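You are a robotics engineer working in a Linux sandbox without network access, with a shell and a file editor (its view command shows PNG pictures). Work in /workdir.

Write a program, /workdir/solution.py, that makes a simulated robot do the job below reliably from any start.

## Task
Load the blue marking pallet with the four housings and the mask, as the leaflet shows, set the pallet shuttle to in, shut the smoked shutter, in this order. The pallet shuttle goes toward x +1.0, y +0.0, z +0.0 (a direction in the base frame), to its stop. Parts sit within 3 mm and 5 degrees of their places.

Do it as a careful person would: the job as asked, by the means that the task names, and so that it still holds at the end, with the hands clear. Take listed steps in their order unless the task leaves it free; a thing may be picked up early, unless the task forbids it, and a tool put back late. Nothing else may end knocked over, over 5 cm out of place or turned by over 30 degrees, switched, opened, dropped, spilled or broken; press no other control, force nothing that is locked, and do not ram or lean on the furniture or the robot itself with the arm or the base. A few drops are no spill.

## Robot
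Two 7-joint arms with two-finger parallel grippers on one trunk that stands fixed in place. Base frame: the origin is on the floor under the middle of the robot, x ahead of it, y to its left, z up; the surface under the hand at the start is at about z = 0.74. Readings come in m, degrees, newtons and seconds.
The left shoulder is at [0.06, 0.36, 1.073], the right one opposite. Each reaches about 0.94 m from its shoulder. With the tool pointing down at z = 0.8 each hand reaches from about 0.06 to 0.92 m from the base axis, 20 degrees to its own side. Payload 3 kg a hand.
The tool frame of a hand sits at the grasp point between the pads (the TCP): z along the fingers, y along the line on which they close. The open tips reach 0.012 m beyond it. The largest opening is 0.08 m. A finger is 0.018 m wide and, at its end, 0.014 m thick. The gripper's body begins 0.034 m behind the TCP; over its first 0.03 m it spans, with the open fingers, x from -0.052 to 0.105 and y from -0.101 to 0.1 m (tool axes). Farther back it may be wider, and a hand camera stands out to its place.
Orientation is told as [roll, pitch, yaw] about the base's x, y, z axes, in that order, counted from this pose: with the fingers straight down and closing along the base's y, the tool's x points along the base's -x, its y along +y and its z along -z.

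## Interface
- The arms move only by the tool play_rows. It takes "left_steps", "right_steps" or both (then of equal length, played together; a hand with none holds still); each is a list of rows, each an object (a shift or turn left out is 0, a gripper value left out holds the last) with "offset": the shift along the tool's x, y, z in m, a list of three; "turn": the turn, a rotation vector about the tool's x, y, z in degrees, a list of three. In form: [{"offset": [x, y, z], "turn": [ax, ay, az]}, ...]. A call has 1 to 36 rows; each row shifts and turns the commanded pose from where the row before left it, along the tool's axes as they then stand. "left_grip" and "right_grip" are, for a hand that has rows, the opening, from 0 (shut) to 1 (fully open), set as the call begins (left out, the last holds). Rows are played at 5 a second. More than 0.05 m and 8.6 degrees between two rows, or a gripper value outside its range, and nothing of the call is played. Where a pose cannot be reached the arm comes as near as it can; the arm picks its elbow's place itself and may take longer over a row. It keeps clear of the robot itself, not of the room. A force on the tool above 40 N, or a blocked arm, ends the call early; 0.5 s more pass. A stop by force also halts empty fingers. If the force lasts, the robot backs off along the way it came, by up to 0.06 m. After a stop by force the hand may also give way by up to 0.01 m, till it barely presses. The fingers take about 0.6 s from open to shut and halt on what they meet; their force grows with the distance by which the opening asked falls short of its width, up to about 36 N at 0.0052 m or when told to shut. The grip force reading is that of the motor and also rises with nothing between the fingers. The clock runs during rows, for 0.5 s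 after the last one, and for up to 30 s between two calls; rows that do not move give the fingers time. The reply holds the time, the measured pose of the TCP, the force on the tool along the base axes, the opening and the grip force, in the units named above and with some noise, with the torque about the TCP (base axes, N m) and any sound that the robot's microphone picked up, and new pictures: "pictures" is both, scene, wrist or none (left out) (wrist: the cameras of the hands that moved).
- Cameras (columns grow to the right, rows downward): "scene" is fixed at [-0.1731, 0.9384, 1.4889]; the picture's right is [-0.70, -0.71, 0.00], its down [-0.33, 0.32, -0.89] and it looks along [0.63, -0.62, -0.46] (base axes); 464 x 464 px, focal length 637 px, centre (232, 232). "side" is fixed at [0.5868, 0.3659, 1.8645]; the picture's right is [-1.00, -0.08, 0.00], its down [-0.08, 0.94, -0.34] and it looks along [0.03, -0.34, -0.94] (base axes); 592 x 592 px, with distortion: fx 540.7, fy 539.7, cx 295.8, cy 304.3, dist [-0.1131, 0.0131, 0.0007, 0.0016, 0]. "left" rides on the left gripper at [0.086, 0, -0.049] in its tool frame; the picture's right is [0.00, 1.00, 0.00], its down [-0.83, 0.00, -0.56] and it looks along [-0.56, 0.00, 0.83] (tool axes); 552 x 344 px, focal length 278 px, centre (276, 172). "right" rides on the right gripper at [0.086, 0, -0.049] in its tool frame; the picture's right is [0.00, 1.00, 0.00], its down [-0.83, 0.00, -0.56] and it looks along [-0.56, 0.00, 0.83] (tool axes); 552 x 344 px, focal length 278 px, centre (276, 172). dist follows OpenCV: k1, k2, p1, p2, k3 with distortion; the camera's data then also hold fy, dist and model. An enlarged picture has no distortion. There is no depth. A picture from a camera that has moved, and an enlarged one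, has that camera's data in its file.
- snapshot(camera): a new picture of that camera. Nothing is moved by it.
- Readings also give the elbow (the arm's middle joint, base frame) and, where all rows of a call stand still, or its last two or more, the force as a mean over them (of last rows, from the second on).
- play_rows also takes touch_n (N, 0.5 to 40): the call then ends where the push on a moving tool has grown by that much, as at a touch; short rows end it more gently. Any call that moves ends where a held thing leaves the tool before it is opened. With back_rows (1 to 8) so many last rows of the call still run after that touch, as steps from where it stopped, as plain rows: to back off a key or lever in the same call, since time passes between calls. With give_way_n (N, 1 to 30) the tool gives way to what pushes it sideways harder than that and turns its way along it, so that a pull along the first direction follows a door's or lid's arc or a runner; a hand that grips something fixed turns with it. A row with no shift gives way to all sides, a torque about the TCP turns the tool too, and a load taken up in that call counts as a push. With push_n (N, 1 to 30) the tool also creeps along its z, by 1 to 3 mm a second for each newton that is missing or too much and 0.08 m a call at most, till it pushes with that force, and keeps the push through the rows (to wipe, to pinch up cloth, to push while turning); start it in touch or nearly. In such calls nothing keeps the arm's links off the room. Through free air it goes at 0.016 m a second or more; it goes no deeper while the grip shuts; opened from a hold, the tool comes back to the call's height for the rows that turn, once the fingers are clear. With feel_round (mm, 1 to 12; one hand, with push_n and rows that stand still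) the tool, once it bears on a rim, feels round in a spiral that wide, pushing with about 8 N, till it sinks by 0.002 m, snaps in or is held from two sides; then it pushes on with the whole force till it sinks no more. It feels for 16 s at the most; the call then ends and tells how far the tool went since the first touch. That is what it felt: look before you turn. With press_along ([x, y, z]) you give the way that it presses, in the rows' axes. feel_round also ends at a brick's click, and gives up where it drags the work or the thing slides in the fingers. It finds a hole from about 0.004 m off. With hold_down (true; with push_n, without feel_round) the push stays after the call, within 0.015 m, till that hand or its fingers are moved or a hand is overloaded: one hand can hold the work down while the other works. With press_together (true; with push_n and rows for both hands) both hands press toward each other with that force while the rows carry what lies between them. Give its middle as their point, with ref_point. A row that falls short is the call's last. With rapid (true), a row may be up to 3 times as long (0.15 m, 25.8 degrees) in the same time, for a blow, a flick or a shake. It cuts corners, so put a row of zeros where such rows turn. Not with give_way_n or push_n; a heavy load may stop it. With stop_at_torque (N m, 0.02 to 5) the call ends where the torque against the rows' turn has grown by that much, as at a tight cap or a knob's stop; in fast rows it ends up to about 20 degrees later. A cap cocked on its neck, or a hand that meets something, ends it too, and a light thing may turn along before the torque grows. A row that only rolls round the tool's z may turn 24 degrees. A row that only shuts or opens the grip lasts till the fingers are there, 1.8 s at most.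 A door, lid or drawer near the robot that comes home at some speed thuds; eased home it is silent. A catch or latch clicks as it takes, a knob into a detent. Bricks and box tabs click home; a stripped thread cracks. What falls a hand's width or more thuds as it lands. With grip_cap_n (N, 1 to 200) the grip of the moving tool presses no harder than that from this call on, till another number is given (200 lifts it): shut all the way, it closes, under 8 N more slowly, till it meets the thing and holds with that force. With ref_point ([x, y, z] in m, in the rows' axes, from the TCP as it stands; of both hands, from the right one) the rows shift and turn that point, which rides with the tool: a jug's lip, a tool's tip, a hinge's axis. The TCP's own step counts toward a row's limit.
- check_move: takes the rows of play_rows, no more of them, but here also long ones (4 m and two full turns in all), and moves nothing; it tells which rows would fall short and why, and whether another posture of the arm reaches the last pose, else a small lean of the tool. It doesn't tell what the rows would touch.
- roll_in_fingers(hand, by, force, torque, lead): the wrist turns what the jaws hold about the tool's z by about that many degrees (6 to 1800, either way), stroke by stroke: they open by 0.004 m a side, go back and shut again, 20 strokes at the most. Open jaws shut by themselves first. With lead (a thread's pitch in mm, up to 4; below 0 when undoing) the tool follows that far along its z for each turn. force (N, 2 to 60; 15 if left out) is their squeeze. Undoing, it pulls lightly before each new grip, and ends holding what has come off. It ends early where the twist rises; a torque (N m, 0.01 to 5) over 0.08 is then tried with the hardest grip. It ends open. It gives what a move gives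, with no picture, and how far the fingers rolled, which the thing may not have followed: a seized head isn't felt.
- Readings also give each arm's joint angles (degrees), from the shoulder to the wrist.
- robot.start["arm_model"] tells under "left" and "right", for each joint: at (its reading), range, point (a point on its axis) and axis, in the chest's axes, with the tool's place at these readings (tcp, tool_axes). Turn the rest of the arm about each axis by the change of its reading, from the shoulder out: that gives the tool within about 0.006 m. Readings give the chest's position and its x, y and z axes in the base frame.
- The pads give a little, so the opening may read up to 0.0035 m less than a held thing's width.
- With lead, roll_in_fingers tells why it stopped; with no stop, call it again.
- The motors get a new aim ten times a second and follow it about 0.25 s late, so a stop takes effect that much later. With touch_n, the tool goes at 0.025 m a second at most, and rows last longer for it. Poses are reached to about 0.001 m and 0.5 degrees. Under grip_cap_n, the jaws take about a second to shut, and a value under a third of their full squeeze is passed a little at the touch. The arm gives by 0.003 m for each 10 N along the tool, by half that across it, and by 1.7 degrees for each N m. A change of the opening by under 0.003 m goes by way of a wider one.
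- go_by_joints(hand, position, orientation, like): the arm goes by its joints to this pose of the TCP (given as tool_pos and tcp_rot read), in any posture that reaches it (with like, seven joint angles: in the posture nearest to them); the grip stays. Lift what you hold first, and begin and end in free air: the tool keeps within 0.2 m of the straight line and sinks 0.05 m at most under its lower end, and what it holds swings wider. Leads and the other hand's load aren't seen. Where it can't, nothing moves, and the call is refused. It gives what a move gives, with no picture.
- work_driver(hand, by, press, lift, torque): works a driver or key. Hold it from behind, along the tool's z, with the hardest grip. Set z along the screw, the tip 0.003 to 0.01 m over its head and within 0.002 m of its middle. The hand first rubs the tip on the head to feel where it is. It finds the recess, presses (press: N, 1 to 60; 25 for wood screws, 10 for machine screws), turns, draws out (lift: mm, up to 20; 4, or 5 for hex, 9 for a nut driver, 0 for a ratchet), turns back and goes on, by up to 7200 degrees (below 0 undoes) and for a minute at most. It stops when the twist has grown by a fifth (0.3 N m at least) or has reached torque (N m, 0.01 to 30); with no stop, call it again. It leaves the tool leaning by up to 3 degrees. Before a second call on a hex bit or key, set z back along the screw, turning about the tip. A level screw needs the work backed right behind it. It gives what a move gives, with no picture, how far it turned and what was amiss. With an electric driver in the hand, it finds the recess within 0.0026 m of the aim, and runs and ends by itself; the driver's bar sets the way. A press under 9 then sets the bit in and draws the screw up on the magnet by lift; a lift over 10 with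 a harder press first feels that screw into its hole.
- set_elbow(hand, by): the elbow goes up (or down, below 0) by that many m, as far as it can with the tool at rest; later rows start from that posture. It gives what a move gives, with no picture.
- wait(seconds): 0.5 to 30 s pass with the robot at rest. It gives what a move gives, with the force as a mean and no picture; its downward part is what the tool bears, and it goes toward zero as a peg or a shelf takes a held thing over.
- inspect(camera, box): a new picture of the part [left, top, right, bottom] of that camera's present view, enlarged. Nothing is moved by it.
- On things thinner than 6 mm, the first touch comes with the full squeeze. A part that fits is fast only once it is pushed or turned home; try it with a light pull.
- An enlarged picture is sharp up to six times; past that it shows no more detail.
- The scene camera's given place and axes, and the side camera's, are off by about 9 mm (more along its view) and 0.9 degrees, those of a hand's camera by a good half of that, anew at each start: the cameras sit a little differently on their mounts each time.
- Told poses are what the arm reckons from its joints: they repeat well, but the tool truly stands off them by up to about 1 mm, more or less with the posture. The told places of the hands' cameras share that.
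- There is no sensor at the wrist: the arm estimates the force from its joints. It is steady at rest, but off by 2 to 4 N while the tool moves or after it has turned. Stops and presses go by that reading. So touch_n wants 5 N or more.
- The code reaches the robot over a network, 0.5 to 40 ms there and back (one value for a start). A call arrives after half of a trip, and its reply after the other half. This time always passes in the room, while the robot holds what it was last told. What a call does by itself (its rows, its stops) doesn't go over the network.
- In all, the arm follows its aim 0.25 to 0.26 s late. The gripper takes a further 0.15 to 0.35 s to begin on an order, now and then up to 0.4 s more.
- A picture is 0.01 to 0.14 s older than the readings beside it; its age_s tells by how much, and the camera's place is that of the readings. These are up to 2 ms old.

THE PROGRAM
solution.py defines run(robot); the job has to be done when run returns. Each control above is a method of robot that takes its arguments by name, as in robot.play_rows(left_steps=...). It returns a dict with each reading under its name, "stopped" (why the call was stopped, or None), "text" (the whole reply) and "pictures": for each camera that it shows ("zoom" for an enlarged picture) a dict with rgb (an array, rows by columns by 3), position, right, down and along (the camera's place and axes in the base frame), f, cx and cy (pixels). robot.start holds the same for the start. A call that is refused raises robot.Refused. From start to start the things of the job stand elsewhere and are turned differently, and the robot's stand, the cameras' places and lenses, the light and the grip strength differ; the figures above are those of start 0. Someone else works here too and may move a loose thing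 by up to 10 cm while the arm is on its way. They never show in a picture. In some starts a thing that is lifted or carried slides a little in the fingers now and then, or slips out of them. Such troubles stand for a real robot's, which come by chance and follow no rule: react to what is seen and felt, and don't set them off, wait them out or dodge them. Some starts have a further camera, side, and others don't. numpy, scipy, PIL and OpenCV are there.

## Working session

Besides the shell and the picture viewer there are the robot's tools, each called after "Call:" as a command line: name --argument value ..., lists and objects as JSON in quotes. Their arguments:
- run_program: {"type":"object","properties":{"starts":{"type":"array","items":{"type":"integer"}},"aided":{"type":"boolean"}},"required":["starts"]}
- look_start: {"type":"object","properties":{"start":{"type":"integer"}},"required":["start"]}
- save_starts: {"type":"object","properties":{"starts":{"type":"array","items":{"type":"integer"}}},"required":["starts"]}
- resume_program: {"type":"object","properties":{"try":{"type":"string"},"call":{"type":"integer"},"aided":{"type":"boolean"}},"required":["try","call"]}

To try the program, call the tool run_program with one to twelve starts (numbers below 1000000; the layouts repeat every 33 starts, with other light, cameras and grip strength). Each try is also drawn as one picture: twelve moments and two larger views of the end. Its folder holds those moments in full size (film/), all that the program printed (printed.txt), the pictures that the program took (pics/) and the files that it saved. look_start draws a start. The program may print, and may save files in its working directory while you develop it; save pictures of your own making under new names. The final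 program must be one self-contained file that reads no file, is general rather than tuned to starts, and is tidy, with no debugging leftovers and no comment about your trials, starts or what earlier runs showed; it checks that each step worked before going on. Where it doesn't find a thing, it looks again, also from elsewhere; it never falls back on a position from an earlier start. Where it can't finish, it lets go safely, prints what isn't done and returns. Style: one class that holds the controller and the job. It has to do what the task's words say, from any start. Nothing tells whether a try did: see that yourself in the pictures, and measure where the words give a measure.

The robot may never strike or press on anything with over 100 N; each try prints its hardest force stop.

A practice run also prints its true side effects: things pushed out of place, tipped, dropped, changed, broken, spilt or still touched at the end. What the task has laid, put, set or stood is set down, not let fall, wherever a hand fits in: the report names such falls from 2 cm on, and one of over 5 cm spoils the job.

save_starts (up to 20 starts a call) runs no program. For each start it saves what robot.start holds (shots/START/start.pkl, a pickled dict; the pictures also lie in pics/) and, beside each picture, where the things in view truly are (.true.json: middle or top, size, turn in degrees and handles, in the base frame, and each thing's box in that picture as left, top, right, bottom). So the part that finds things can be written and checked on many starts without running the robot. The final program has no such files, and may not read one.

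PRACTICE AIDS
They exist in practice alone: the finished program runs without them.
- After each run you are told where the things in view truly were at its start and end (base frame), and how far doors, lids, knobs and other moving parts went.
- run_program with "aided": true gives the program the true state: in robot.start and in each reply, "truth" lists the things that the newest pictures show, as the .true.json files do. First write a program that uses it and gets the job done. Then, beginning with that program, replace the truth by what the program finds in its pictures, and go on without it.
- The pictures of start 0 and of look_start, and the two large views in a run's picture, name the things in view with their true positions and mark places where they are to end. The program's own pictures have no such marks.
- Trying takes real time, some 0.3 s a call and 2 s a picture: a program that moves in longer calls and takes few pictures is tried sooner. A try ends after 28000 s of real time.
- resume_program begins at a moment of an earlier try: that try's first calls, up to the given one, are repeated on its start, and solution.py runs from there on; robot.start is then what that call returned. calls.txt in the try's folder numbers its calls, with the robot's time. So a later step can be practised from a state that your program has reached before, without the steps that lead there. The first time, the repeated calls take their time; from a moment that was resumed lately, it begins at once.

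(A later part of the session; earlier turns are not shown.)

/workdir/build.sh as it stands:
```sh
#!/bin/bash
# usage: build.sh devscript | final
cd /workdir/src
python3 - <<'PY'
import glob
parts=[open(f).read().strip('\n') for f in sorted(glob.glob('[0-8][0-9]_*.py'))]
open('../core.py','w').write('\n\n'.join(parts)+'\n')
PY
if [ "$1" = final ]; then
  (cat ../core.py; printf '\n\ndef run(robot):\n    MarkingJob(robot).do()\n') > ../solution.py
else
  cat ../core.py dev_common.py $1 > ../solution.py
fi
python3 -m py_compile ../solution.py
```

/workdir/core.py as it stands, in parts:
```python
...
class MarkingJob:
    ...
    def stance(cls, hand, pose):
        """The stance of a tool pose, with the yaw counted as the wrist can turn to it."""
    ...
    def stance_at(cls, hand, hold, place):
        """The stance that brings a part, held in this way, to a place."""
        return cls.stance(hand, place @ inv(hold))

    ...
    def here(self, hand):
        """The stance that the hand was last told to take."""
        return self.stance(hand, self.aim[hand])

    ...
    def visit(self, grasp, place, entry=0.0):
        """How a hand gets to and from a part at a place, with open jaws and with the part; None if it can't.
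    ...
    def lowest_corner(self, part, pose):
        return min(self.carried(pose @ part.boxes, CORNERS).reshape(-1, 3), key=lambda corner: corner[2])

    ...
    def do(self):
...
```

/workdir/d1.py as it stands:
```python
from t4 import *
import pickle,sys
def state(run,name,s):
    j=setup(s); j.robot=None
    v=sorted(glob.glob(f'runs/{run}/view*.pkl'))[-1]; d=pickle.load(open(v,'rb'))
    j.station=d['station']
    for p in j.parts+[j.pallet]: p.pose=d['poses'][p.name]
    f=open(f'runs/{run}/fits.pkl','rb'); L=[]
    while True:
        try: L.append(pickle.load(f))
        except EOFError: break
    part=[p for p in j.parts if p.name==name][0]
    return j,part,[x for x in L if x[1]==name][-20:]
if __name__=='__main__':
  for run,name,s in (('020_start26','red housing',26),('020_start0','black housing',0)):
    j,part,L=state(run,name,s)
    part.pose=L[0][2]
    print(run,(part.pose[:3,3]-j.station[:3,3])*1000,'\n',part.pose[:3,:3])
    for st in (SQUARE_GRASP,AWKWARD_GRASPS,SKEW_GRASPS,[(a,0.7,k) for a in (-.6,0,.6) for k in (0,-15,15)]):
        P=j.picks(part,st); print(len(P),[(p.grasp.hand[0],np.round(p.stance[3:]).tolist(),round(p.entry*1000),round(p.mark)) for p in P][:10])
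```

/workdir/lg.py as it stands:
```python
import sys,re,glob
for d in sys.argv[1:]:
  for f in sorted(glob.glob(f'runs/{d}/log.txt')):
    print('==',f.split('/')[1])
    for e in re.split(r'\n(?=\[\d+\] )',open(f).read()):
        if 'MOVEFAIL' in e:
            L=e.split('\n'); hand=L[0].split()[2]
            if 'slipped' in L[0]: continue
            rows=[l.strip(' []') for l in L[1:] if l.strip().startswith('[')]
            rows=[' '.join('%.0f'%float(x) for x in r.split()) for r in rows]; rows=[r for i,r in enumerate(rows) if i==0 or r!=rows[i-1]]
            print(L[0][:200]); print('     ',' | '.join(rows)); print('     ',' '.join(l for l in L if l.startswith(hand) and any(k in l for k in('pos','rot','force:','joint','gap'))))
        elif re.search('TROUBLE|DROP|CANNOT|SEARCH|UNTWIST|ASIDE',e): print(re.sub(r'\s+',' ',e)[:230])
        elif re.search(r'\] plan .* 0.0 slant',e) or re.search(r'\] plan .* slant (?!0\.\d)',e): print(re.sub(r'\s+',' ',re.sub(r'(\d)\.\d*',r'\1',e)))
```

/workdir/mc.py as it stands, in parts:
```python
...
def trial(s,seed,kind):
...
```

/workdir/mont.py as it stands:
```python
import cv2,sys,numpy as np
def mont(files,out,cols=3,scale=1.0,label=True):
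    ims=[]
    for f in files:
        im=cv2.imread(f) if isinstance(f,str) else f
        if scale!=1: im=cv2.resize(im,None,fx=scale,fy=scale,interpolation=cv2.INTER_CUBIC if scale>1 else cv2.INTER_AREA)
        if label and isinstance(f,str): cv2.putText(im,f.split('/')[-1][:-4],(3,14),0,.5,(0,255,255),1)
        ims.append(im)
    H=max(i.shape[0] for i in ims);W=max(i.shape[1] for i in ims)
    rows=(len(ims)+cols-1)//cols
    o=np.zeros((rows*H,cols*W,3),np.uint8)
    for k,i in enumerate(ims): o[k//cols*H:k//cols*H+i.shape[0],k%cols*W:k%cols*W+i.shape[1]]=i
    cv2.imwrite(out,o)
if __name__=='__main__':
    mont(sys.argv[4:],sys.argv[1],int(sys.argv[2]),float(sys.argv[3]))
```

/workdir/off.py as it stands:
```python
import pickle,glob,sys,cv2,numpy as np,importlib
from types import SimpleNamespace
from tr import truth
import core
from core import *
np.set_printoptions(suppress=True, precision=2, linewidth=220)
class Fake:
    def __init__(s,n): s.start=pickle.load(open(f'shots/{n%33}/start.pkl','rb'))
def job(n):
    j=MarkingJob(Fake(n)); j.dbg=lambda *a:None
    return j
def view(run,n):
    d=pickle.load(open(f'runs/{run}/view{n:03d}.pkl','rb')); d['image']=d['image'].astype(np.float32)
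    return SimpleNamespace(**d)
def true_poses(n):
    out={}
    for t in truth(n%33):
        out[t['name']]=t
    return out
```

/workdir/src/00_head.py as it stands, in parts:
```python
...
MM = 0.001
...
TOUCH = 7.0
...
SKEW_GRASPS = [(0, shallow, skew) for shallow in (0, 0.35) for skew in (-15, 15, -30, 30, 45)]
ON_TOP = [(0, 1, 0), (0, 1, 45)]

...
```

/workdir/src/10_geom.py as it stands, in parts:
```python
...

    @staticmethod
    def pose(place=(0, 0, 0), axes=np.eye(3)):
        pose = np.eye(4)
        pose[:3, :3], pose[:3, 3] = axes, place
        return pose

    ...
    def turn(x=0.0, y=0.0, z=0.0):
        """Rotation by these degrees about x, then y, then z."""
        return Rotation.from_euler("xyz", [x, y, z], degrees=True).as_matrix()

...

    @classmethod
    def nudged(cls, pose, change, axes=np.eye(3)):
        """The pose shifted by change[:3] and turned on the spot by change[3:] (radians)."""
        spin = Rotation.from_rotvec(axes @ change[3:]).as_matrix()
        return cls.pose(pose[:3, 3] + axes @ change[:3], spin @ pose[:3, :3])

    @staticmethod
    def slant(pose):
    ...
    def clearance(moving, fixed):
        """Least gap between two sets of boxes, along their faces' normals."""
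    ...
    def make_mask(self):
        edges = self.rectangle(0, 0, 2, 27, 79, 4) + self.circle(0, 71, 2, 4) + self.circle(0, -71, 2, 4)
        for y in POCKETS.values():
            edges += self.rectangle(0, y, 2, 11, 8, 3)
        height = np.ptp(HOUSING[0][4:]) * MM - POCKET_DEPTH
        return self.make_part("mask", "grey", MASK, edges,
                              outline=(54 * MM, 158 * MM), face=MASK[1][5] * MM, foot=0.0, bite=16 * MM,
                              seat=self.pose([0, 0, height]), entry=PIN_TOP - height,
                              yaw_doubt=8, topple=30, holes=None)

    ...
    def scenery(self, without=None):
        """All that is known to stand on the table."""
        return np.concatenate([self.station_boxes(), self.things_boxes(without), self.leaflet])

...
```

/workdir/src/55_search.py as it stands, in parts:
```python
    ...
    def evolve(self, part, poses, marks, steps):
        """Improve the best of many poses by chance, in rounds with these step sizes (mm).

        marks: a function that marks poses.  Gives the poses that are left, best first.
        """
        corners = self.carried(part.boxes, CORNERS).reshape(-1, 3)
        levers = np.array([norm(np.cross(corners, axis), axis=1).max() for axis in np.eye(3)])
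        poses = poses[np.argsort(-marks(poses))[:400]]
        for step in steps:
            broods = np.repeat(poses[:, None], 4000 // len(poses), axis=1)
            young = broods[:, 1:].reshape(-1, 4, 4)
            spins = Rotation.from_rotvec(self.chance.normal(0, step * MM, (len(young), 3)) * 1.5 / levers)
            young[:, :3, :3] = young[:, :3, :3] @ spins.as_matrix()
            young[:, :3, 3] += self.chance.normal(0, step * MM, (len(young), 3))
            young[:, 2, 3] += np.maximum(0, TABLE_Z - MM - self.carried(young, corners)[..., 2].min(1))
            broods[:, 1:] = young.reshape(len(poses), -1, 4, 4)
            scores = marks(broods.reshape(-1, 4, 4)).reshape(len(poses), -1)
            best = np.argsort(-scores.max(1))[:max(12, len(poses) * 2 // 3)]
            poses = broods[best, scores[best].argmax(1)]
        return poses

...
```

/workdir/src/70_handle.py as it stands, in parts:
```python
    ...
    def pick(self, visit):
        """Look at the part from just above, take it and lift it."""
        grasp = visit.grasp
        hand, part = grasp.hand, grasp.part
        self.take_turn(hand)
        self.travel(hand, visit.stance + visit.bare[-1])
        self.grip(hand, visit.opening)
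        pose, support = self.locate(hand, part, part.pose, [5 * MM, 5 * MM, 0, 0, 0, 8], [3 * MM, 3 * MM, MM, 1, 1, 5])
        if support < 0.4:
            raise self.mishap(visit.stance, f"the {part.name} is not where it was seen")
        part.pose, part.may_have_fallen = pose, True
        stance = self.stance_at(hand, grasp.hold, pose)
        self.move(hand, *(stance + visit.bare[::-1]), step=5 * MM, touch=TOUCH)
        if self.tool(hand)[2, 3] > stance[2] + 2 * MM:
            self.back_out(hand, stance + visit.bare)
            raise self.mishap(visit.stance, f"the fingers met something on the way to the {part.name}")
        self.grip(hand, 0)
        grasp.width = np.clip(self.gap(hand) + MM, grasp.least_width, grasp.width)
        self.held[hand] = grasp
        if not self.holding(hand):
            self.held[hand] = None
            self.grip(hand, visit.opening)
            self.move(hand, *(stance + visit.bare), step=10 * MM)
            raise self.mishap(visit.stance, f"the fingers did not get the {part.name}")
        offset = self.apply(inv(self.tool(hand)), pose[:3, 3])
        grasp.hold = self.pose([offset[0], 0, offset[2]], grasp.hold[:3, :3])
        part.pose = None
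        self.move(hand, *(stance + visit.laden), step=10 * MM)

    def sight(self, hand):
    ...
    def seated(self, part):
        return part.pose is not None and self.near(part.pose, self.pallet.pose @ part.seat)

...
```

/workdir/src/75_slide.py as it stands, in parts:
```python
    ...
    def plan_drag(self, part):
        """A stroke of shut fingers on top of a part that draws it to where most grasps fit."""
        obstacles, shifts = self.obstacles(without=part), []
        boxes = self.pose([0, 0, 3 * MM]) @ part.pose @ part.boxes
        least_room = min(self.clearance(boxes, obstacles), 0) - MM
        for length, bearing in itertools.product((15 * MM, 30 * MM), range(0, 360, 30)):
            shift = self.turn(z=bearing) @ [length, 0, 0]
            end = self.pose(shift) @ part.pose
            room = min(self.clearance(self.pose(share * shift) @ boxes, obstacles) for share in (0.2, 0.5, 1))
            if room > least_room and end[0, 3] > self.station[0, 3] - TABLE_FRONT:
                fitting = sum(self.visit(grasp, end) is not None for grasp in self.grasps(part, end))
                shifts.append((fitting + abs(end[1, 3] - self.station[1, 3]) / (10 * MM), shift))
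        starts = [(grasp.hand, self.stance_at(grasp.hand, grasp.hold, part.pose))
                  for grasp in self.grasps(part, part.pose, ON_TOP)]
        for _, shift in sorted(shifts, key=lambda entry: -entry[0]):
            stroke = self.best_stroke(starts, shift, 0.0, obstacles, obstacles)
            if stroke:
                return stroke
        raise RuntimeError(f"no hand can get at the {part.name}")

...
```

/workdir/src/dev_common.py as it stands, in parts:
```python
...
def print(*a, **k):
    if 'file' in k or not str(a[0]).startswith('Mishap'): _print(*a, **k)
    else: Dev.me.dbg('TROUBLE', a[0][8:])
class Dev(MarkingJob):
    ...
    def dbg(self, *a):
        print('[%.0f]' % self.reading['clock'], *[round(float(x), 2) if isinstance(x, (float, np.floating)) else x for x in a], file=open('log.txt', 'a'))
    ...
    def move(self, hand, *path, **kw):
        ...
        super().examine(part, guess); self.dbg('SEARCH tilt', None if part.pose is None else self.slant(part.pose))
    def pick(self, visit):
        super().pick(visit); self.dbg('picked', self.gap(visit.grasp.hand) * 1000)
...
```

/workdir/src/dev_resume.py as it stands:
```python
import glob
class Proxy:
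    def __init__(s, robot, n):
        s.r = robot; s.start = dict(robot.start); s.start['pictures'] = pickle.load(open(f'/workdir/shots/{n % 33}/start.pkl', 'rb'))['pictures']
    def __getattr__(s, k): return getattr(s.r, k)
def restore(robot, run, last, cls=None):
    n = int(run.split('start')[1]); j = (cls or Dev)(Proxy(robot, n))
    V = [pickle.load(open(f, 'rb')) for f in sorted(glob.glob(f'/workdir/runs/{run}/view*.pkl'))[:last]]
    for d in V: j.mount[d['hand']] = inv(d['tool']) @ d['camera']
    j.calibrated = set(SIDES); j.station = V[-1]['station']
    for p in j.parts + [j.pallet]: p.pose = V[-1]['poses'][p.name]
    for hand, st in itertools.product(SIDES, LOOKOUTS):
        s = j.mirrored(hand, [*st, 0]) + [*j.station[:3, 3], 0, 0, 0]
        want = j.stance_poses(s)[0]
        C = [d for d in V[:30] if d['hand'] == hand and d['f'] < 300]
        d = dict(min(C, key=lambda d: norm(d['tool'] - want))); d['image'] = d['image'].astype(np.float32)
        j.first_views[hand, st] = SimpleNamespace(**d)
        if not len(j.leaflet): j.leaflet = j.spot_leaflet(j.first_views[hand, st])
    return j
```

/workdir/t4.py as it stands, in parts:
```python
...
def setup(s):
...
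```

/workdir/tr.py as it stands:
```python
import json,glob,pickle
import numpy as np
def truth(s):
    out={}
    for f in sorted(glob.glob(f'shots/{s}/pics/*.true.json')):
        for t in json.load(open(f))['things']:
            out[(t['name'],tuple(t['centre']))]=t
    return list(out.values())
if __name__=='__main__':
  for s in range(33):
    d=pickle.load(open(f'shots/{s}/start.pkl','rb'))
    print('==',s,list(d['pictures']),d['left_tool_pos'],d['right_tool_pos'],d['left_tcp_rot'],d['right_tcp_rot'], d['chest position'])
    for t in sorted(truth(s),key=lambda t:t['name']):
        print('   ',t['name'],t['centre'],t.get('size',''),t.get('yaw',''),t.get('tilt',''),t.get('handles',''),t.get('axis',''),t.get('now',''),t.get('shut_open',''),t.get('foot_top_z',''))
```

```bash
cd /workdir && grep -n -A60 "\[814\] plan" runs/020_start13/log.txt | grep -v "^.*      j " | cut -c1-170 | head -40; python3 ov.py 3 0.8 020_start13:87,88,89,90,91,179
```

```text
343:[814] plan mask left [ 610.73  -27.25  783.5  -183.3    -1.63  -11.16] [ 685.88  -10.47  811.74 -180.12    0.      0.01] 0.01 slant 11.28 0.01
345-[833]     fit 179 mask [611.01 -23.01 765.5 ] [-11.2   -1.11 176.73] sup 0.73
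346-[841] MOVEFAIL left the mask slipped out of the fingers 
347- [[ 611.15  -26.71  784.13 -183.49   -1.13  -11.19]
348- [ 611.15  -26.71  811.13 -183.49   -1.13  -11.19]
349- [ 611.15  -26.71  824.13 -183.49   -1.13  -11.19]] 
350- left_tool_pos: [0.6117, -0.0267, 0.8244]
351-left_tcp_rot: [-11.5, -1.2, 176.7]
352-left_force: [0.6, -0.8, -2.7]
353-left_torque: [0.1, 0.03, -0.12]
354-left_finger_gap: 0.0
355-left_grip_force: 27.3
356-left_joint angles: [30.2, 44.1, 8.1, 89.5, -17.8, 55.4, -135.7]
357-left_elbow: [0.2949, 0.2099, 1.2429]
358-left joints allow a turn about the tool's z of: [80.0, -290.0]
359-[841] TROUBLE the mask slipped out of the fingers.
362-[854]     fit 182 mask [1093.91  595.02  739.99] [ -0.    -0.   125.84] sup 0.03
364-[857]     fit 184 mask [ 131.59 -353.22  739.99] [  0.    -0.   158.51] sup 0.14
371-[876]     fit 190 mask [461.43 362.16 740.01] [ 0.   -0.   -0.12] sup 0.48
380-[901] SEARCH mask guess [623.06  -5.18 759.72] found [610.54 -20.06 766.39] mark 0.56 [193, 194, 195, 196, 197]
381-[901] SEARCH tilt 11.29
383-[916] plan mask right [610.9  -23.76 785.02 176.02  -1.86 -11.13] [685.88 -10.47 811.74 179.88   0.     0.01] 0.01 slant 11.29 0.01
385-[925]     fit 198 mask [611.19 -19.75 766.12] [-11.48  -1.01 176.48] sup 0.86
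386-[932] MOVEFAIL right the mask slipped out of the fingers 
387- [[611.28 -23.54 784.73 176.27  -1.03 -11.48]
388- [611.28 -23.54 811.73 176.27  -1.03 -11.48]
389- [611.28 -23.54 824.73 176.27  -1.03 -11.48]] 
390- right_tool_pos: [0.6114, -0.0235, 0.8248]
391-right_tcp_rot: [-11.6, -1.0, 176.6]
392-right_force: [0.9, -1.3, 0.5]
393-right_torque: [-0.08, -0.09, 0.25]
394-right_finger_gap: 0.0
395-right_grip_force: 30.2
396-right_joint angles: [24.3, 35.0, 6.2, 109.3, 13.3, 31.1, -158.4]
397-right_elbow: [0.283, -0.2499, 1.2851]
398-right joints allow a turn about the tool's z of: [300.0, -90.0]
399-[932] TROUBLE the mask slipped out of the fingers.
```

View /workdir/v/a.png

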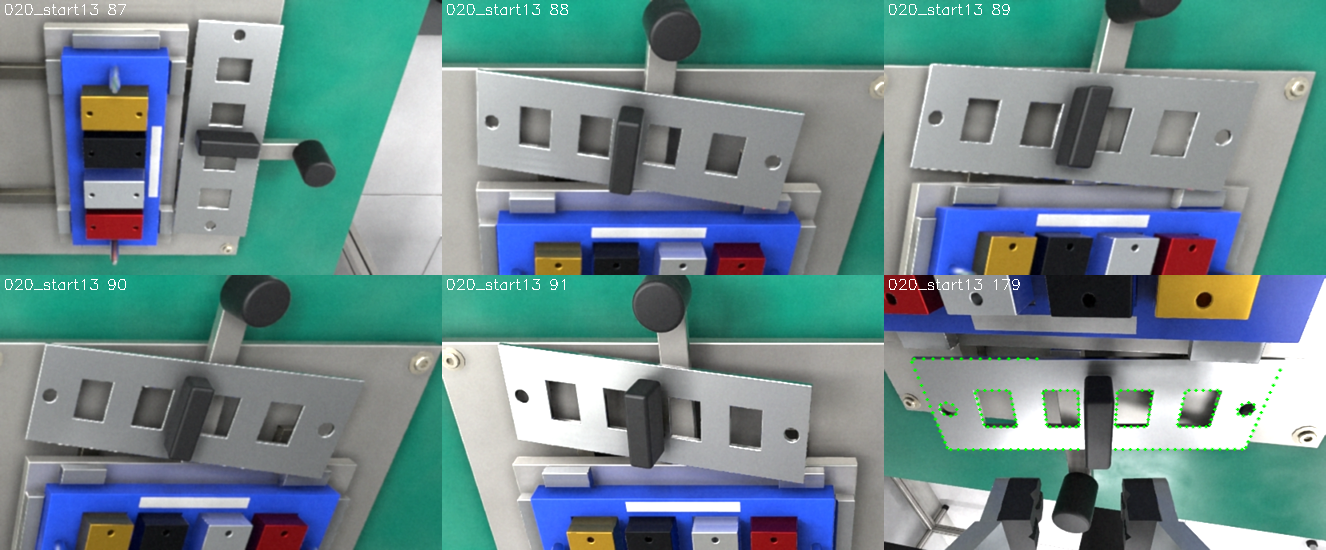

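```bash
cd /workdir && python3 - <<'EOF'
def sub(f, a, b, n=1):
    s=open(f).read()
    assert s.count(a)==n, (f,a,s.count(a))
    open(f,'w').write(s.replace(a,b))
sub('src/55_search.py','''.reshape(len(poses), -1)
            best =''','''.reshape(len(poses), -1)
            scores[broods[..., 2, 2] < np.cos(np.radians(part.topple))] = -np.inf
            best =''')
sub('src/10_geom.py','topple=30','topple=40')
sub('src/70_handle.py','''    def pick(self, visit):''','''    def loosening(self, part):
        """The small level shift, if any, that gets a part out from under an edge before it is lifted."""
        obstacles = self.scenery(without=part)
        lifted = np.concatenate([self.pose([0, 0, rise * MM]) @ part.pose @ part.boxes for rise in range(6, 30, 4)])
        return max(self.level_shifts(0, 5 * MM, 10 * MM),
                   key=lambda shift: min(self.clearance(self.pose(shift) @ lifted, obstacles), MM) - norm(shift) / 8)

    def pick(self, visit):''')
sub('src/70_handle.py','''        part.pose = None
        self.move(hand, *(stance + visit.laden), step=10 * MM)
''','''        shift, part.pose = self.loosening(part), None
        if shift.any():
            self.move(hand, stance + [*shift[:2], MM, 0, 0, 0], step=2 * MM, touch=TOUCH)
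        self.move(hand, *(self.here(hand) + visit.laden), step=10 * MM)
''')
sub('src/10_geom.py','''    @staticmethod
    def slant(pose):''','''    @classmethod
    def level_shifts(cls, *lengths):
        """Shifts by these lengths toward all sides."""
        return [cls.turn(z=bearing) @ [length, 0, 0] for length in lengths for bearing in range(0, 360, 30)]

    @staticmethod
    def slant(pose):''')
sub('src/75_slide.py','''        for length, bearing in itertools.product((15 * MM, 30 * MM), range(0, 360, 30)):
            shift = self.turn(z=bearing) @ [length, 0, 0]
''','''        for shift in self.level_shifts(15 * MM, 30 * MM):
''')
open('src/dev_common.py','a').write('''    def loosening(self, part):
        s = super().loosening(part)
        if s.any(): self.dbg('DROP loosen', s * 1000)
        return s
''')
EOF
cat > src/dev_cont.py <<'EOF'
class Cont(Dev):
    def find_station(self): return True
    def first_tour(self): return True
def run(robot):
    j = restore(robot, RUN, LAST, Cont)
    for p in j.parts:
        if not j.seated(p): p.pose = None; p.may_have_fallen = p.colour == FALLEN
    try:
        j.do()
    except Exception:
        traceback.print_exc()
RUN, LAST, FALLEN = '020_start13', 91, 'grey'
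EOF
./build.sh "dev_resume.py dev_cont.py"; grep -E " 48[12]\.[0-9]" runs/020_start13/calls.txt
```

```text
321 482.4 s play_rows
322 482.5 s inspect
```

Call:
resume_program --try "020_start13" --call 322

```text
start 13: the program ran to its end; ended at 940 s after 301 calls; force stops 0; side effects: none; picture: runs/023_start13/film.png
truly, at the start (base frame, m): sensor housing middle [0.694, 0.157, 0.751], turned 62.0 degrees; sensor housing middle [0.614, -0.256, 0.751], turned 48.0 degrees; sensor housing middle [0.541, 0.154, 0.751], turned 90.0 degrees; sensor housing middle [0.688, -0.232, 0.751], turned -112.0 degrees; marking mask middle [0.608, 0.391, 0.751], turned 173.0 degrees; pallet shuttle middle [0.673, -0.01, 0.763], slid to 0.0 (shut 0.0, open 0.195); smoked shutter middle [0.818, -0.01, 0.894], slid to 0.0846 (shut 0.0, open 0.085); marking pallet middle [0.685, -0.01, 0.785], turned -90.0 degrees
truly, at the end (base frame, m): sensor housing middle [0.88, 0.037, 0.782], turned 90.0 degrees; sensor housing middle [0.88, 0.007, 0.782], turned 90.0 degrees; sensor housing middle [0.88, -0.028, 0.782], turned 90.0 degrees; sensor housing middle [0.881, -0.058, 0.782], turned -90.0 degrees; marking mask middle [0.88, -0.01, 0.804], turned 90.0 degrees; pallet shuttle middle [0.868, -0.01, 0.763], slid to 0.195 (shut 0.0, open 0.195); smoked shutter middle [0.818, -0.01, 0.81], slid to -0.0 (shut 0.0, open 0.085)
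truly, parts that move: pallet shuttle slides from 0 (shut) to 195 (open) mm: 0 at the start, 0 to 195 on the way, 195 at the end; smoked shutter slides from 0 (shut) to 85 (open) mm: 84.6 at the start, -0 to 84.6 on the way, -0 at the end
Done: the pallet is loaded, the shuttle is in and the shutter is shut.
```

```bash
cd /workdir && python3 lg.py 023_start13 | cut -c1-200; grep -E "picked|touch" runs/023_start13/log.txt | cut -c1-160
```

```text
== 023_start13
[658] SEARCH mask guess [620.91 -10.73 756.63] found [610.74 -23.36 765.18] mark 0.56 [65, 66, 67, 68, 69]
[658] SEARCH tilt 11.49
[658] plan mask left [ 611 -27 783 -183 -2 -11] [ 685 -10 811 -180 0 0] 0 slant 11 0
[682] DROP loosen [-4.33 2.5 0. ]
[686] TROUBLE the mask slipped out of the fingers.
[745] SEARCH mask guess [616.32 0.86 747.52] found [604.49 -18.08 766.39] mark 0.6 [84, 85, 86, 87, 88]
[745] SEARCH tilt 11.17
[758] plan mask right [604 -21 785 176 -0 -11] [685 -10 811 179 0 0] 0 slant 11 0
[773] TROUBLE the mask slipped out of the fingers.
[833] SEARCH mask guess [619.1 -8.39 751.31] found [604.45 -11.4 766.86] mark 0.54 [103, 104, 105, 106, 107]
[833] SEARCH tilt 0.58
[861] picked 11.7
[874]       touch right [684.8 -10.1 813.5] goal [684.38 -10.72 808.12] [-1.1, -0.8, -0.3] [16.3, 49.6, 16.1, 84.5, -16.4, 47.9, -142.2] stopped in row 10 (righ
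[905]       touch right [745.4 -10.2 787.6] goal [754.68 -10.68 786.73] [-1.4, 2.1, 2.2] [31.8, 54.3, -5.7, 85.6, -21.7, 19.8, 48.6] stopped in row 8 (right han
[928]       touch right [791.6  -9.9 838.5] goal [791.68 -10.68 827.73] [-1.1, -1.3, 0.0] [27.9, 55.0, -5.3, 77.5, -86.9, 15.8, 106.5] stopped in row 10 (right 
```

```bash
cd /workdir && sed -i "s/^RUN, LAST, FALLEN = .*/RUN, LAST, FALLEN = '020_start26', 41, 'red'/" src/dev_cont.py && ./build.sh "dev_resume.py dev_cont.py"
```

```text
(no output)
```

Call:
resume_program --try "020_start26" --call 101

```text
start 26: the program ran to its end; ended at 879 s after 573 calls; force stops 0; side effects: none; picture: runs/024_start26/film.png
truly, at the start (base frame, m): sensor housing middle [0.59, 0.197, 0.751], turned 78.0 degrees; sensor housing middle [0.617, -0.392, 0.751], turned 127.0 degrees; sensor housing middle [0.679, 0.249, 0.751], turned -48.0 degrees; sensor housing middle [0.661, -0.245, 0.751], turned -2.0 degrees; marking mask middle [0.869, 0.26, 0.751], turned 132.0 degrees; pallet shuttle middle [0.623, -0.01, 0.763], slid to 0.0 (shut 0.0, open 0.195); smoked shutter middle [0.768, -0.01, 0.894], slid to 0.0846 (shut 0.0, open 0.085); marking pallet middle [0.635, -0.01, 0.785], turned -90.0 degrees
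truly, at the end (base frame, m): sensor housing middle [0.51, 0.013, 0.756], turned 177.0 degrees; sensor housing middle [0.617, -0.392, 0.751], turned 127.0 degrees; sensor housing middle [0.679, 0.249, 0.751], turned -48.0 degrees; sensor housing middle [0.661, -0.245, 0.751], turned -2.0 degrees; marking mask middle [0.869, 0.26, 0.751], turned 132.0 degrees; pallet shuttle middle [0.623, -0.01, 0.763], slid to 0.0001 (shut 0.0, open 0.195); smoked shutter middle [0.768, -0.01, 0.894], slid to 0.0846 (shut 0.0, open 0.085)
truly, parts that move: pallet shuttle slides from 0 (shut) to 195 (open) mm: 0 at the start, 0 to 0.1 on the way, 0.1 at the end; smoked shutter slides from 0 (shut) to 85 (open) mm: 84.6 at the start, 84.6 to 84.6 on the way, 84.6 at the end
Not done: load the red housing, load the silver housing, load the black housing, load the gold housing, load the mask, set the shuttle to in, shut the shutter.
```

```bash
cd /workdir && python3 lg.py 024_start26 | cut -c1-200; sed -i "s/^RUN, LAST, FALLEN = .*/RUN, LAST, FALLEN = '020_start0', 94, 'black'/" src/dev_cont.py && ./build.sh "dev_resume.py dev_cont.py"
```

```text
== 024_start26
[173] SEARCH red housing guess [504.34 3.1 751. ] found [508.85 12.86 755.32] mark 0.53 [21, 22, 23, 24, 25]
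[173] SEARCH tilt 89.48
[173] TROUBLE no grasp red housing [-125.89 22.59 -24.47]
[173] TROUBLE no hand can get at the red housing.
[232] SEARCH red housing guess [504.59 3.17 751. ] found [508.71 12.63 755.42] mark 0.54 [45, 46, 47, 48, 49]
[232] SEARCH tilt 88.93
[232] TROUBLE no grasp red housing [-126.02 22.36 -24.37]
[232] TROUBLE no hand can get at the red housing.
[299] SEARCH red housing guess [512.18 15.34 761.16] found [509.21 13.5 756.48] mark 0.52 [73, 74, 75, 76, 77]
[299] SEARCH tilt 91.02
[299] TROUBLE no grasp red housing [-125.53 23.23 -23.32]
[299] TROUBLE no hand can get at the red housing.
[356] SEARCH red housing guess [513.38 10.61 751. ] found [509.13 13.04 755.6 ] mark 0.54 [97, 98, 99, 100, 101]
[356] SEARCH tilt 89.11
[356] TROUBLE no grasp red housing [-125.61 22.77 -24.19]
[356] TROUBLE no hand can get at the red housing.
[413] SEARCH red housing guess [504.8 3.1 751. ] found [509.13 13.13 755.52] mark 0.53 [120, 121, 122, 123, 124]
[413] SEARCH tilt 89.8
[413] TROUBLE no grasp red housing [-125.61 22.86 -24.27]
[413] TROUBLE no hand can get at the red housing.
[478] SEARCH red housing guess [507.51 13.23 763.1 ] found [509.15 13.05 755.24] mark 0.52 [148, 149, 150, 151, 152]
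[478] SEARCH tilt 89.63
[478] TROUBLE no grasp red housing [-125.59 22.78 -24.56]
[478] TROUBLE no hand can get at the red housing.
[546] SEARCH red housing guess [509.58 15.45 760.29] found [509.26 13.38 756.53] mark 0.53 [176, 177, 178, 179, 180]
[546] SEARCH tilt 90.53
[546] TROUBLE no grasp red housing [-125.47 23.11 -23.26]
[546] TROUBLE no hand can get at the red housing.
[605] SEARCH red housing guess [504.83 3.32 751. ] found [508.74 13.19 756.11] mark 0.55 [199, 200, 201, 202, 203]
[605] SEARCH tilt 90.59
[605] TROUBLE no grasp red housing [-126. 22.92 -23.68]
[605] TROUBLE no hand can get at the red housing.
[658] SEARCH red housing guess [510.48 10.67 751. ] found [509.09 13.18 756.29] mark 0.53 [223, 224, 225, 226, 227]
[658] SEARCH tilt 90.33
[658] TROUBLE no grasp red housing [-125.65 22.91 -23.5 ]
[658] TROUBLE no hand can get at the red housing.
[728] SEARCH red housing guess [507.96 13.94 762.76] found [509.55 13.48 756.26] mark 0.54 [252, 253, 254, 255, 256]
[728] SEARCH tilt 90.25
[728] TROUBLE no grasp red housing [-125.19 23.21 -23.53]
[728] TROUBLE no hand can get at the red housing.
[798] SEARCH red housing guess [509.92 13.92 762.52] found [509.35 13.81 756.87] mark 0.54 [280, 281, 282, 283, 284]
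[798] SEARCH tilt 91.23
[798] TROUBLE no grasp red housing [-125.39 23.54 -22.93]
[798] TROUBLE no hand can get at the red housing.
[866] SEARCH red housing guess [508.14 15.09 762.05] found [509.56 13.25 756.56] mark 0.52 [308, 309, 310, 311, 312]
[866] SEARCH tilt 89.74
[866] TROUBLE no grasp red housing [-125.17 22.98 -23.23]
[866] TROUBLE no hand can get at the red housing.
```

Call:
resume_program --try "020_start0" --call 294

```text
start 0: the program ran to its end; ended at 831 s after 251 calls; force stops 0; side effects: none; picture: runs/025_start0/film.png
truly, at the start (base frame, m): sensor housing middle [0.543, 0.35, 0.751], turned 58.0 degrees; sensor housing middle [0.622, -0.16, 0.751], turned 123.0 degrees; sensor housing middle [0.531, 0.217, 0.751], turned -84.0 degrees; sensor housing middle [0.725, -0.174, 0.751], turned -142.0 degrees; marking mask middle [0.86, 0.364, 0.751], turned 31.0 degrees; pallet shuttle middle [0.673, 0.09, 0.763], slid to 0.0 (shut 0.0, open 0.195); smoked shutter middle [0.818, 0.09, 0.894], slid to 0.0846 (shut 0.0, open 0.085); marking pallet middle [0.685, 0.09, 0.785], turned -90.0 degrees
truly, at the end (base frame, m): sensor housing middle [0.88, 0.138, 0.782], turned 90.0 degrees; sensor housing middle [0.88, 0.107, 0.782], turned 90.0 degrees; sensor housing middle [0.88, 0.042, 0.782], turned -90.0 degrees; marking mask middle [0.88, 0.09, 0.804], turned 90.0 degrees; pallet shuttle middle [0.868, 0.09, 0.763], slid to 0.195 (shut 0.0, open 0.195); smoked shutter middle [0.818, 0.09, 0.81], slid to -0.0 (shut 0.0, open 0.085)
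truly, parts that move: pallet shuttle slides from 0 (shut) to 195 (open) mm: 0 at the start, 0 to 195 on the way, 195 at the end; smoked shutter slides from 0 (shut) to 85 (open) mm: 84.6 at the start, -0 to 84.6 on the way, -0 at the end
Done: the pallet is loaded, the shuttle is in and the shutter is shut.
```

```bash
cd /workdir && python3 lg.py 025_start0 | cut -c1-200
```

```text
== 025_start0
[550] SEARCH black housing guess [613.61 60.14 759.07] found [611.3 58.13 758.89] mark 0.53 [35, 36, 37, 38, 39]
[550] SEARCH tilt 89.61
[550] TROUBLE no grasp black housing [-73.77 -31.96 -21.13]
[550] DROP drag left [ 610.27 58.42 784.35 -216.75 10.31 -0.86] [-25.98 -15. ]
[608] SEARCH black housing guess [585.32 43.13 758.89] found [587.82 44.11 759.47] mark 0.58 [40, 41, 42, 43, 44]
[608] SEARCH tilt 90.37
[617] plan black housing left [587 45 774 -81 -10 -0] [540 3 765 -90 45 0 ] 0 slant 90 35
[668] SEARCH black housing guess [540.07 15.08 755.89] found [540.26 7.01 751.43] mark 0.6 [46, 47, 48, 49, 50]
[668] SEARCH tilt 1.62
[668] plan black housing right [539 6 763 89 -1 -1] [685 72 794 89 -0 -0 ] 0 slant 1 0
```

```bash
cd /workdir && python3 - <<'EOF'
def sub(f, a, b, n=1):
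    s=open(f).read()
    assert s.count(a)==n, (f,a,s.count(a))
    open(f,'w').write(s.replace(a,b))
sub('src/00_head.py','ON_TOP = [(0, 1, 0), (0, 1, 45)]','ON_TOP = [(0, 1, 0), (0, 1, 45), (-0.6, 1, 0), (0.6, 1, 0)]')
sub('src/75_slide.py','''self.stance_at(grasp.hand, grasp.hold, part.pose))
                  for''','''self.stance_at(grasp.hand, grasp.hold, part.pose) * [1, 1, 1, 1, 1, 0])
                  for''')
EOF
./build.sh dev_job.py
cat > d2.py <<'EOF'
from d1 import *
j,part,L=state('024_start26','red housing',26)
for x in L[::5]:
    part.pose=x[2]; t=time.time()
    try: k=j.plan_drag(part); print(k.hand,(k.stance[:3]-j.station[:3,3])*1000,k.stance[3:],(k.end-k.stance)[:2]*1000,k.mark,time.time()-t)
    except RuntimeError as e: print(e)
EOF
OMP_NUM_THREADS=1 python3 d2.py
cat > mc4.py <<'EOF'
import mc
from mc import *
def rest(j,part,rng,kind):
    for _ in range(5000):
        R=j.turn(z=rng.uniform(0,360))@[j.turn(x=90),j.turn(x=180),j.turn(y=90),np.eye(3)][rng.choice(4,p=[.4,.2,.05,.35])]
        rel=np.array([rng.uniform(-0.16,-0.05),rng.uniform(-0.07,0.07)])
        xy=j.station[:2,3]+rel
        if -0.125<rel[0]<-0.103: R=j.turn(y=-rng.uniform(12,20))@R
        p=j.pose([*xy,0],R); p[2,3]=0.74-j.lowest_corner(part,p)[2]
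        if -0.103<rel[0]: p[2,3]+=0.0081
        if j.clearance(p@part.boxes,j.scenery(without=part))>-0.001: return p
mc.rand_pose=rest; mc.J={}
for seed in range(int(sys.argv[1]),int(sys.argv[2])):
    s=seed%33
    if s not in mc.J: mc.J[s]=setup(s); mc.J[s].robot=None
    t0=time.time(); r=trial(s,seed,'fallen'); print(seed,s,'%.2f'%mc.J[s].station[0,3],re.sub(r'\s+',' ',r).replace('.',''),'%.0fs'%(time.time()-t0),flush=True)
EOF
export OMP_NUM_THREADS=1; (timeout 500 python3 mc4.py 0 100 > v/mcf1.txt &  timeout 500 python3 mc4.py 100 200 > v/mcf2.txt; wait); cat v/mcf[12].txt | wc -l; grep -hc DRAG v/mcf[12].txt; grep -hE "FAIL|LOOP|NOROUTE|DRAG.*DRAG" v/mcf[12].txt | cut -c1-220
```

```text
left [-130.02   30.04    0.14] [-93.98  -0.26   0.  ] [-15.    25.98] -2.6256173700325416 2.254410982131958
left [-130.02   30.04    0.14] [-93.98  -0.26   0.  ] [-15.    25.98] -2.6256173700325425 1.8813340663909912
left [-129.75   30.62   -0.84] [-93.98  -0.26   0.  ] [ 0. 30.] -3.115177273741196 1.663377046585083
left [-129.75   30.62   -0.84] [-93.98  -0.26   0.  ] [ 0. 30.] -3.115177273741196 1.8387439250946045
200
17
10
19 19 0.43 ok2 black at [-153 -27 -28] sl90: l(t32>-20 [-145 75]) NOROUTE2 l(t0>-0 [ 0 -17]) 1s
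```

```bash
cd /workdir && sed -i "s/^RUN, LAST, FALLEN = .*/RUN, LAST, FALLEN = '020_start26', 41, 'red'/" src/dev_cont.py && ./build.sh "dev_resume.py dev_cont.py"
```

```text
(no output)
```

Call:
resume_program --try "020_start26" --call 101

```text
start 26: the program ran to its end; ended at 638 s after 305 calls; force stops 0; side effects: none; picture: runs/026_start26/film.png
truly, at the start (base frame, m): sensor housing middle [0.59, 0.197, 0.751], turned 78.0 degrees; sensor housing middle [0.617, -0.392, 0.751], turned 127.0 degrees; sensor housing middle [0.679, 0.249, 0.751], turned -48.0 degrees; sensor housing middle [0.661, -0.245, 0.751], turned -2.0 degrees; marking mask middle [0.869, 0.26, 0.751], turned 132.0 degrees; pallet shuttle middle [0.623, -0.01, 0.763], slid to 0.0 (shut 0.0, open 0.195); smoked shutter middle [0.768, -0.01, 0.894], slid to 0.0846 (shut 0.0, open 0.085); marking pallet middle [0.635, -0.01, 0.785], turned -90.0 degrees
truly, at the end (base frame, m): sensor housing middle [0.831, 0.038, 0.782], turned 90.0 degrees; sensor housing middle [0.831, 0.008, 0.782], turned 90.0 degrees; sensor housing middle [0.831, -0.027, 0.782], turned -90.0 degrees; marking mask middle [0.831, -0.01, 0.804], turned -90.0 degrees; pallet shuttle middle [0.818, -0.01, 0.763], slid to 0.195 (shut 0.0, open 0.195); smoked shutter middle [0.768, -0.01, 0.81], slid to -0.0 (shut 0.0, open 0.085)
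truly, parts that move: pallet shuttle slides from 0 (shut) to 195 (open) mm: 0 at the start, 0 to 195 on the way, 195 at the end; smoked shutter slides from 0 (shut) to 85 (open) mm: 84.6 at the start, -0 to 84.7 on the way, -0 at the end
Done: the pallet is loaded, the shuttle is in and the shutter is shut.
```

```bash
cd /workdir && python3 lg.py 026_start26 | cut -c1-200
```

```text
== 026_start26
[185] SEARCH red housing guess [509.26 14.51 762.24] found [509.01 13.47 756.56] mark 0.51 [27, 28, 29, 30, 31]
[185] SEARCH tilt 89.63
[185] TROUBLE no grasp red housing [-125.73 23.2 -23.23]
[198] DROP drag left [503.99 20.5 779.91 -92.91 -0.38 0. ] [-15. 25.98]
[240] SEARCH red housing guess [494.01 39.45 756.56] found [509.49 17.53 752.07] mark 0.48 [32, 33, 34, 35, 36]
[240] SEARCH tilt 90.1
[249] plan red housing left [508 18 767 -90 -9 3] [634 181 766 -90 -10 -0 ] 0 slant 90 90
[293] SEARCH red housing guess [634.74 180.27 752. ] found [633.41 179.3 752.99] mark 0.59 [38, 39, 40, 41, 42]
[293] SEARCH tilt 177.47
[303] plan red housing left [633 176 768 -91 42 1] [634 193 765 -90 -20 0 ] 0 slant 177 115
[349] SEARCH red housing guess [634.74 180.27 755.52] found [633.55 185.01 752.38] mark 0.62 [44, 45, 46, 47, 48]
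[349] SEARCH tilt 2.3
[357] plan red housing left [633 184 766 -90 7 0] [635 37 795 -90 10 0 ] 0 slant 2 0
[515] plan mask left [869 258 760 -48 -10 0 ] [633 180 760 0 -10 0 ] 0 slant 0 0
```

```bash
cd /workdir && sed -i 's/^SEED, COUNT = .*/SEED, COUNT = 1, 3/' src/dev_fumble.py && ./build.sh dev_fumble.py; python3 - <<'EOF'
from tr import truth
o=[]
for s in range(33):
    P=[t for t in truth(s) if 'shuttle' in t['name']][0]; o.append('%d:(%.2f,%.2f)'%(s,P['handles'][0][0]+0.135,P['handles'][0][1]))
print(' '.join(o))
EOF
df -h /workdir | tail -1; du -sh runs
```

```text
0:(0.69,0.09) 1:(0.69,0.04) 2:(0.48,0.04) 3:(0.43,-0.01) 4:(0.54,-0.01) 5:(0.54,0.09) 6:(0.64,-0.01) 7:(0.64,0.09) 8:(0.73,0.04) 9:(0.64,-0.01) 10:(0.73,-0.01) 11:(0.73,-0.01) 12:(0.69,0.04) 13:(0.69,-0.01) 14:(0.64,-0.01) 15:(0.54,-0.01) 16:(0.43,-0.01) 17:(0.73,-0.01) 18:(0.58,0.04) 19:(0.43,-0.01) 20:(0.64,-0.01) 21:(0.54,-0.01) 22:(0.69,0.04) 23:(0.79,0.04) 24:(0.64,-0.01) 25:(0.69,0.04) 26:(0.64,-0.01) 27:(0.58,0.04) 28:(0.64,-0.01) 29:(0.73,0.04) 30:(0.64,0.09) 31:(0.54,-0.01) 32:(0.69,0.04)
/dev/vda        252G  6.8G   75G   9% /
5.2G	runs
```

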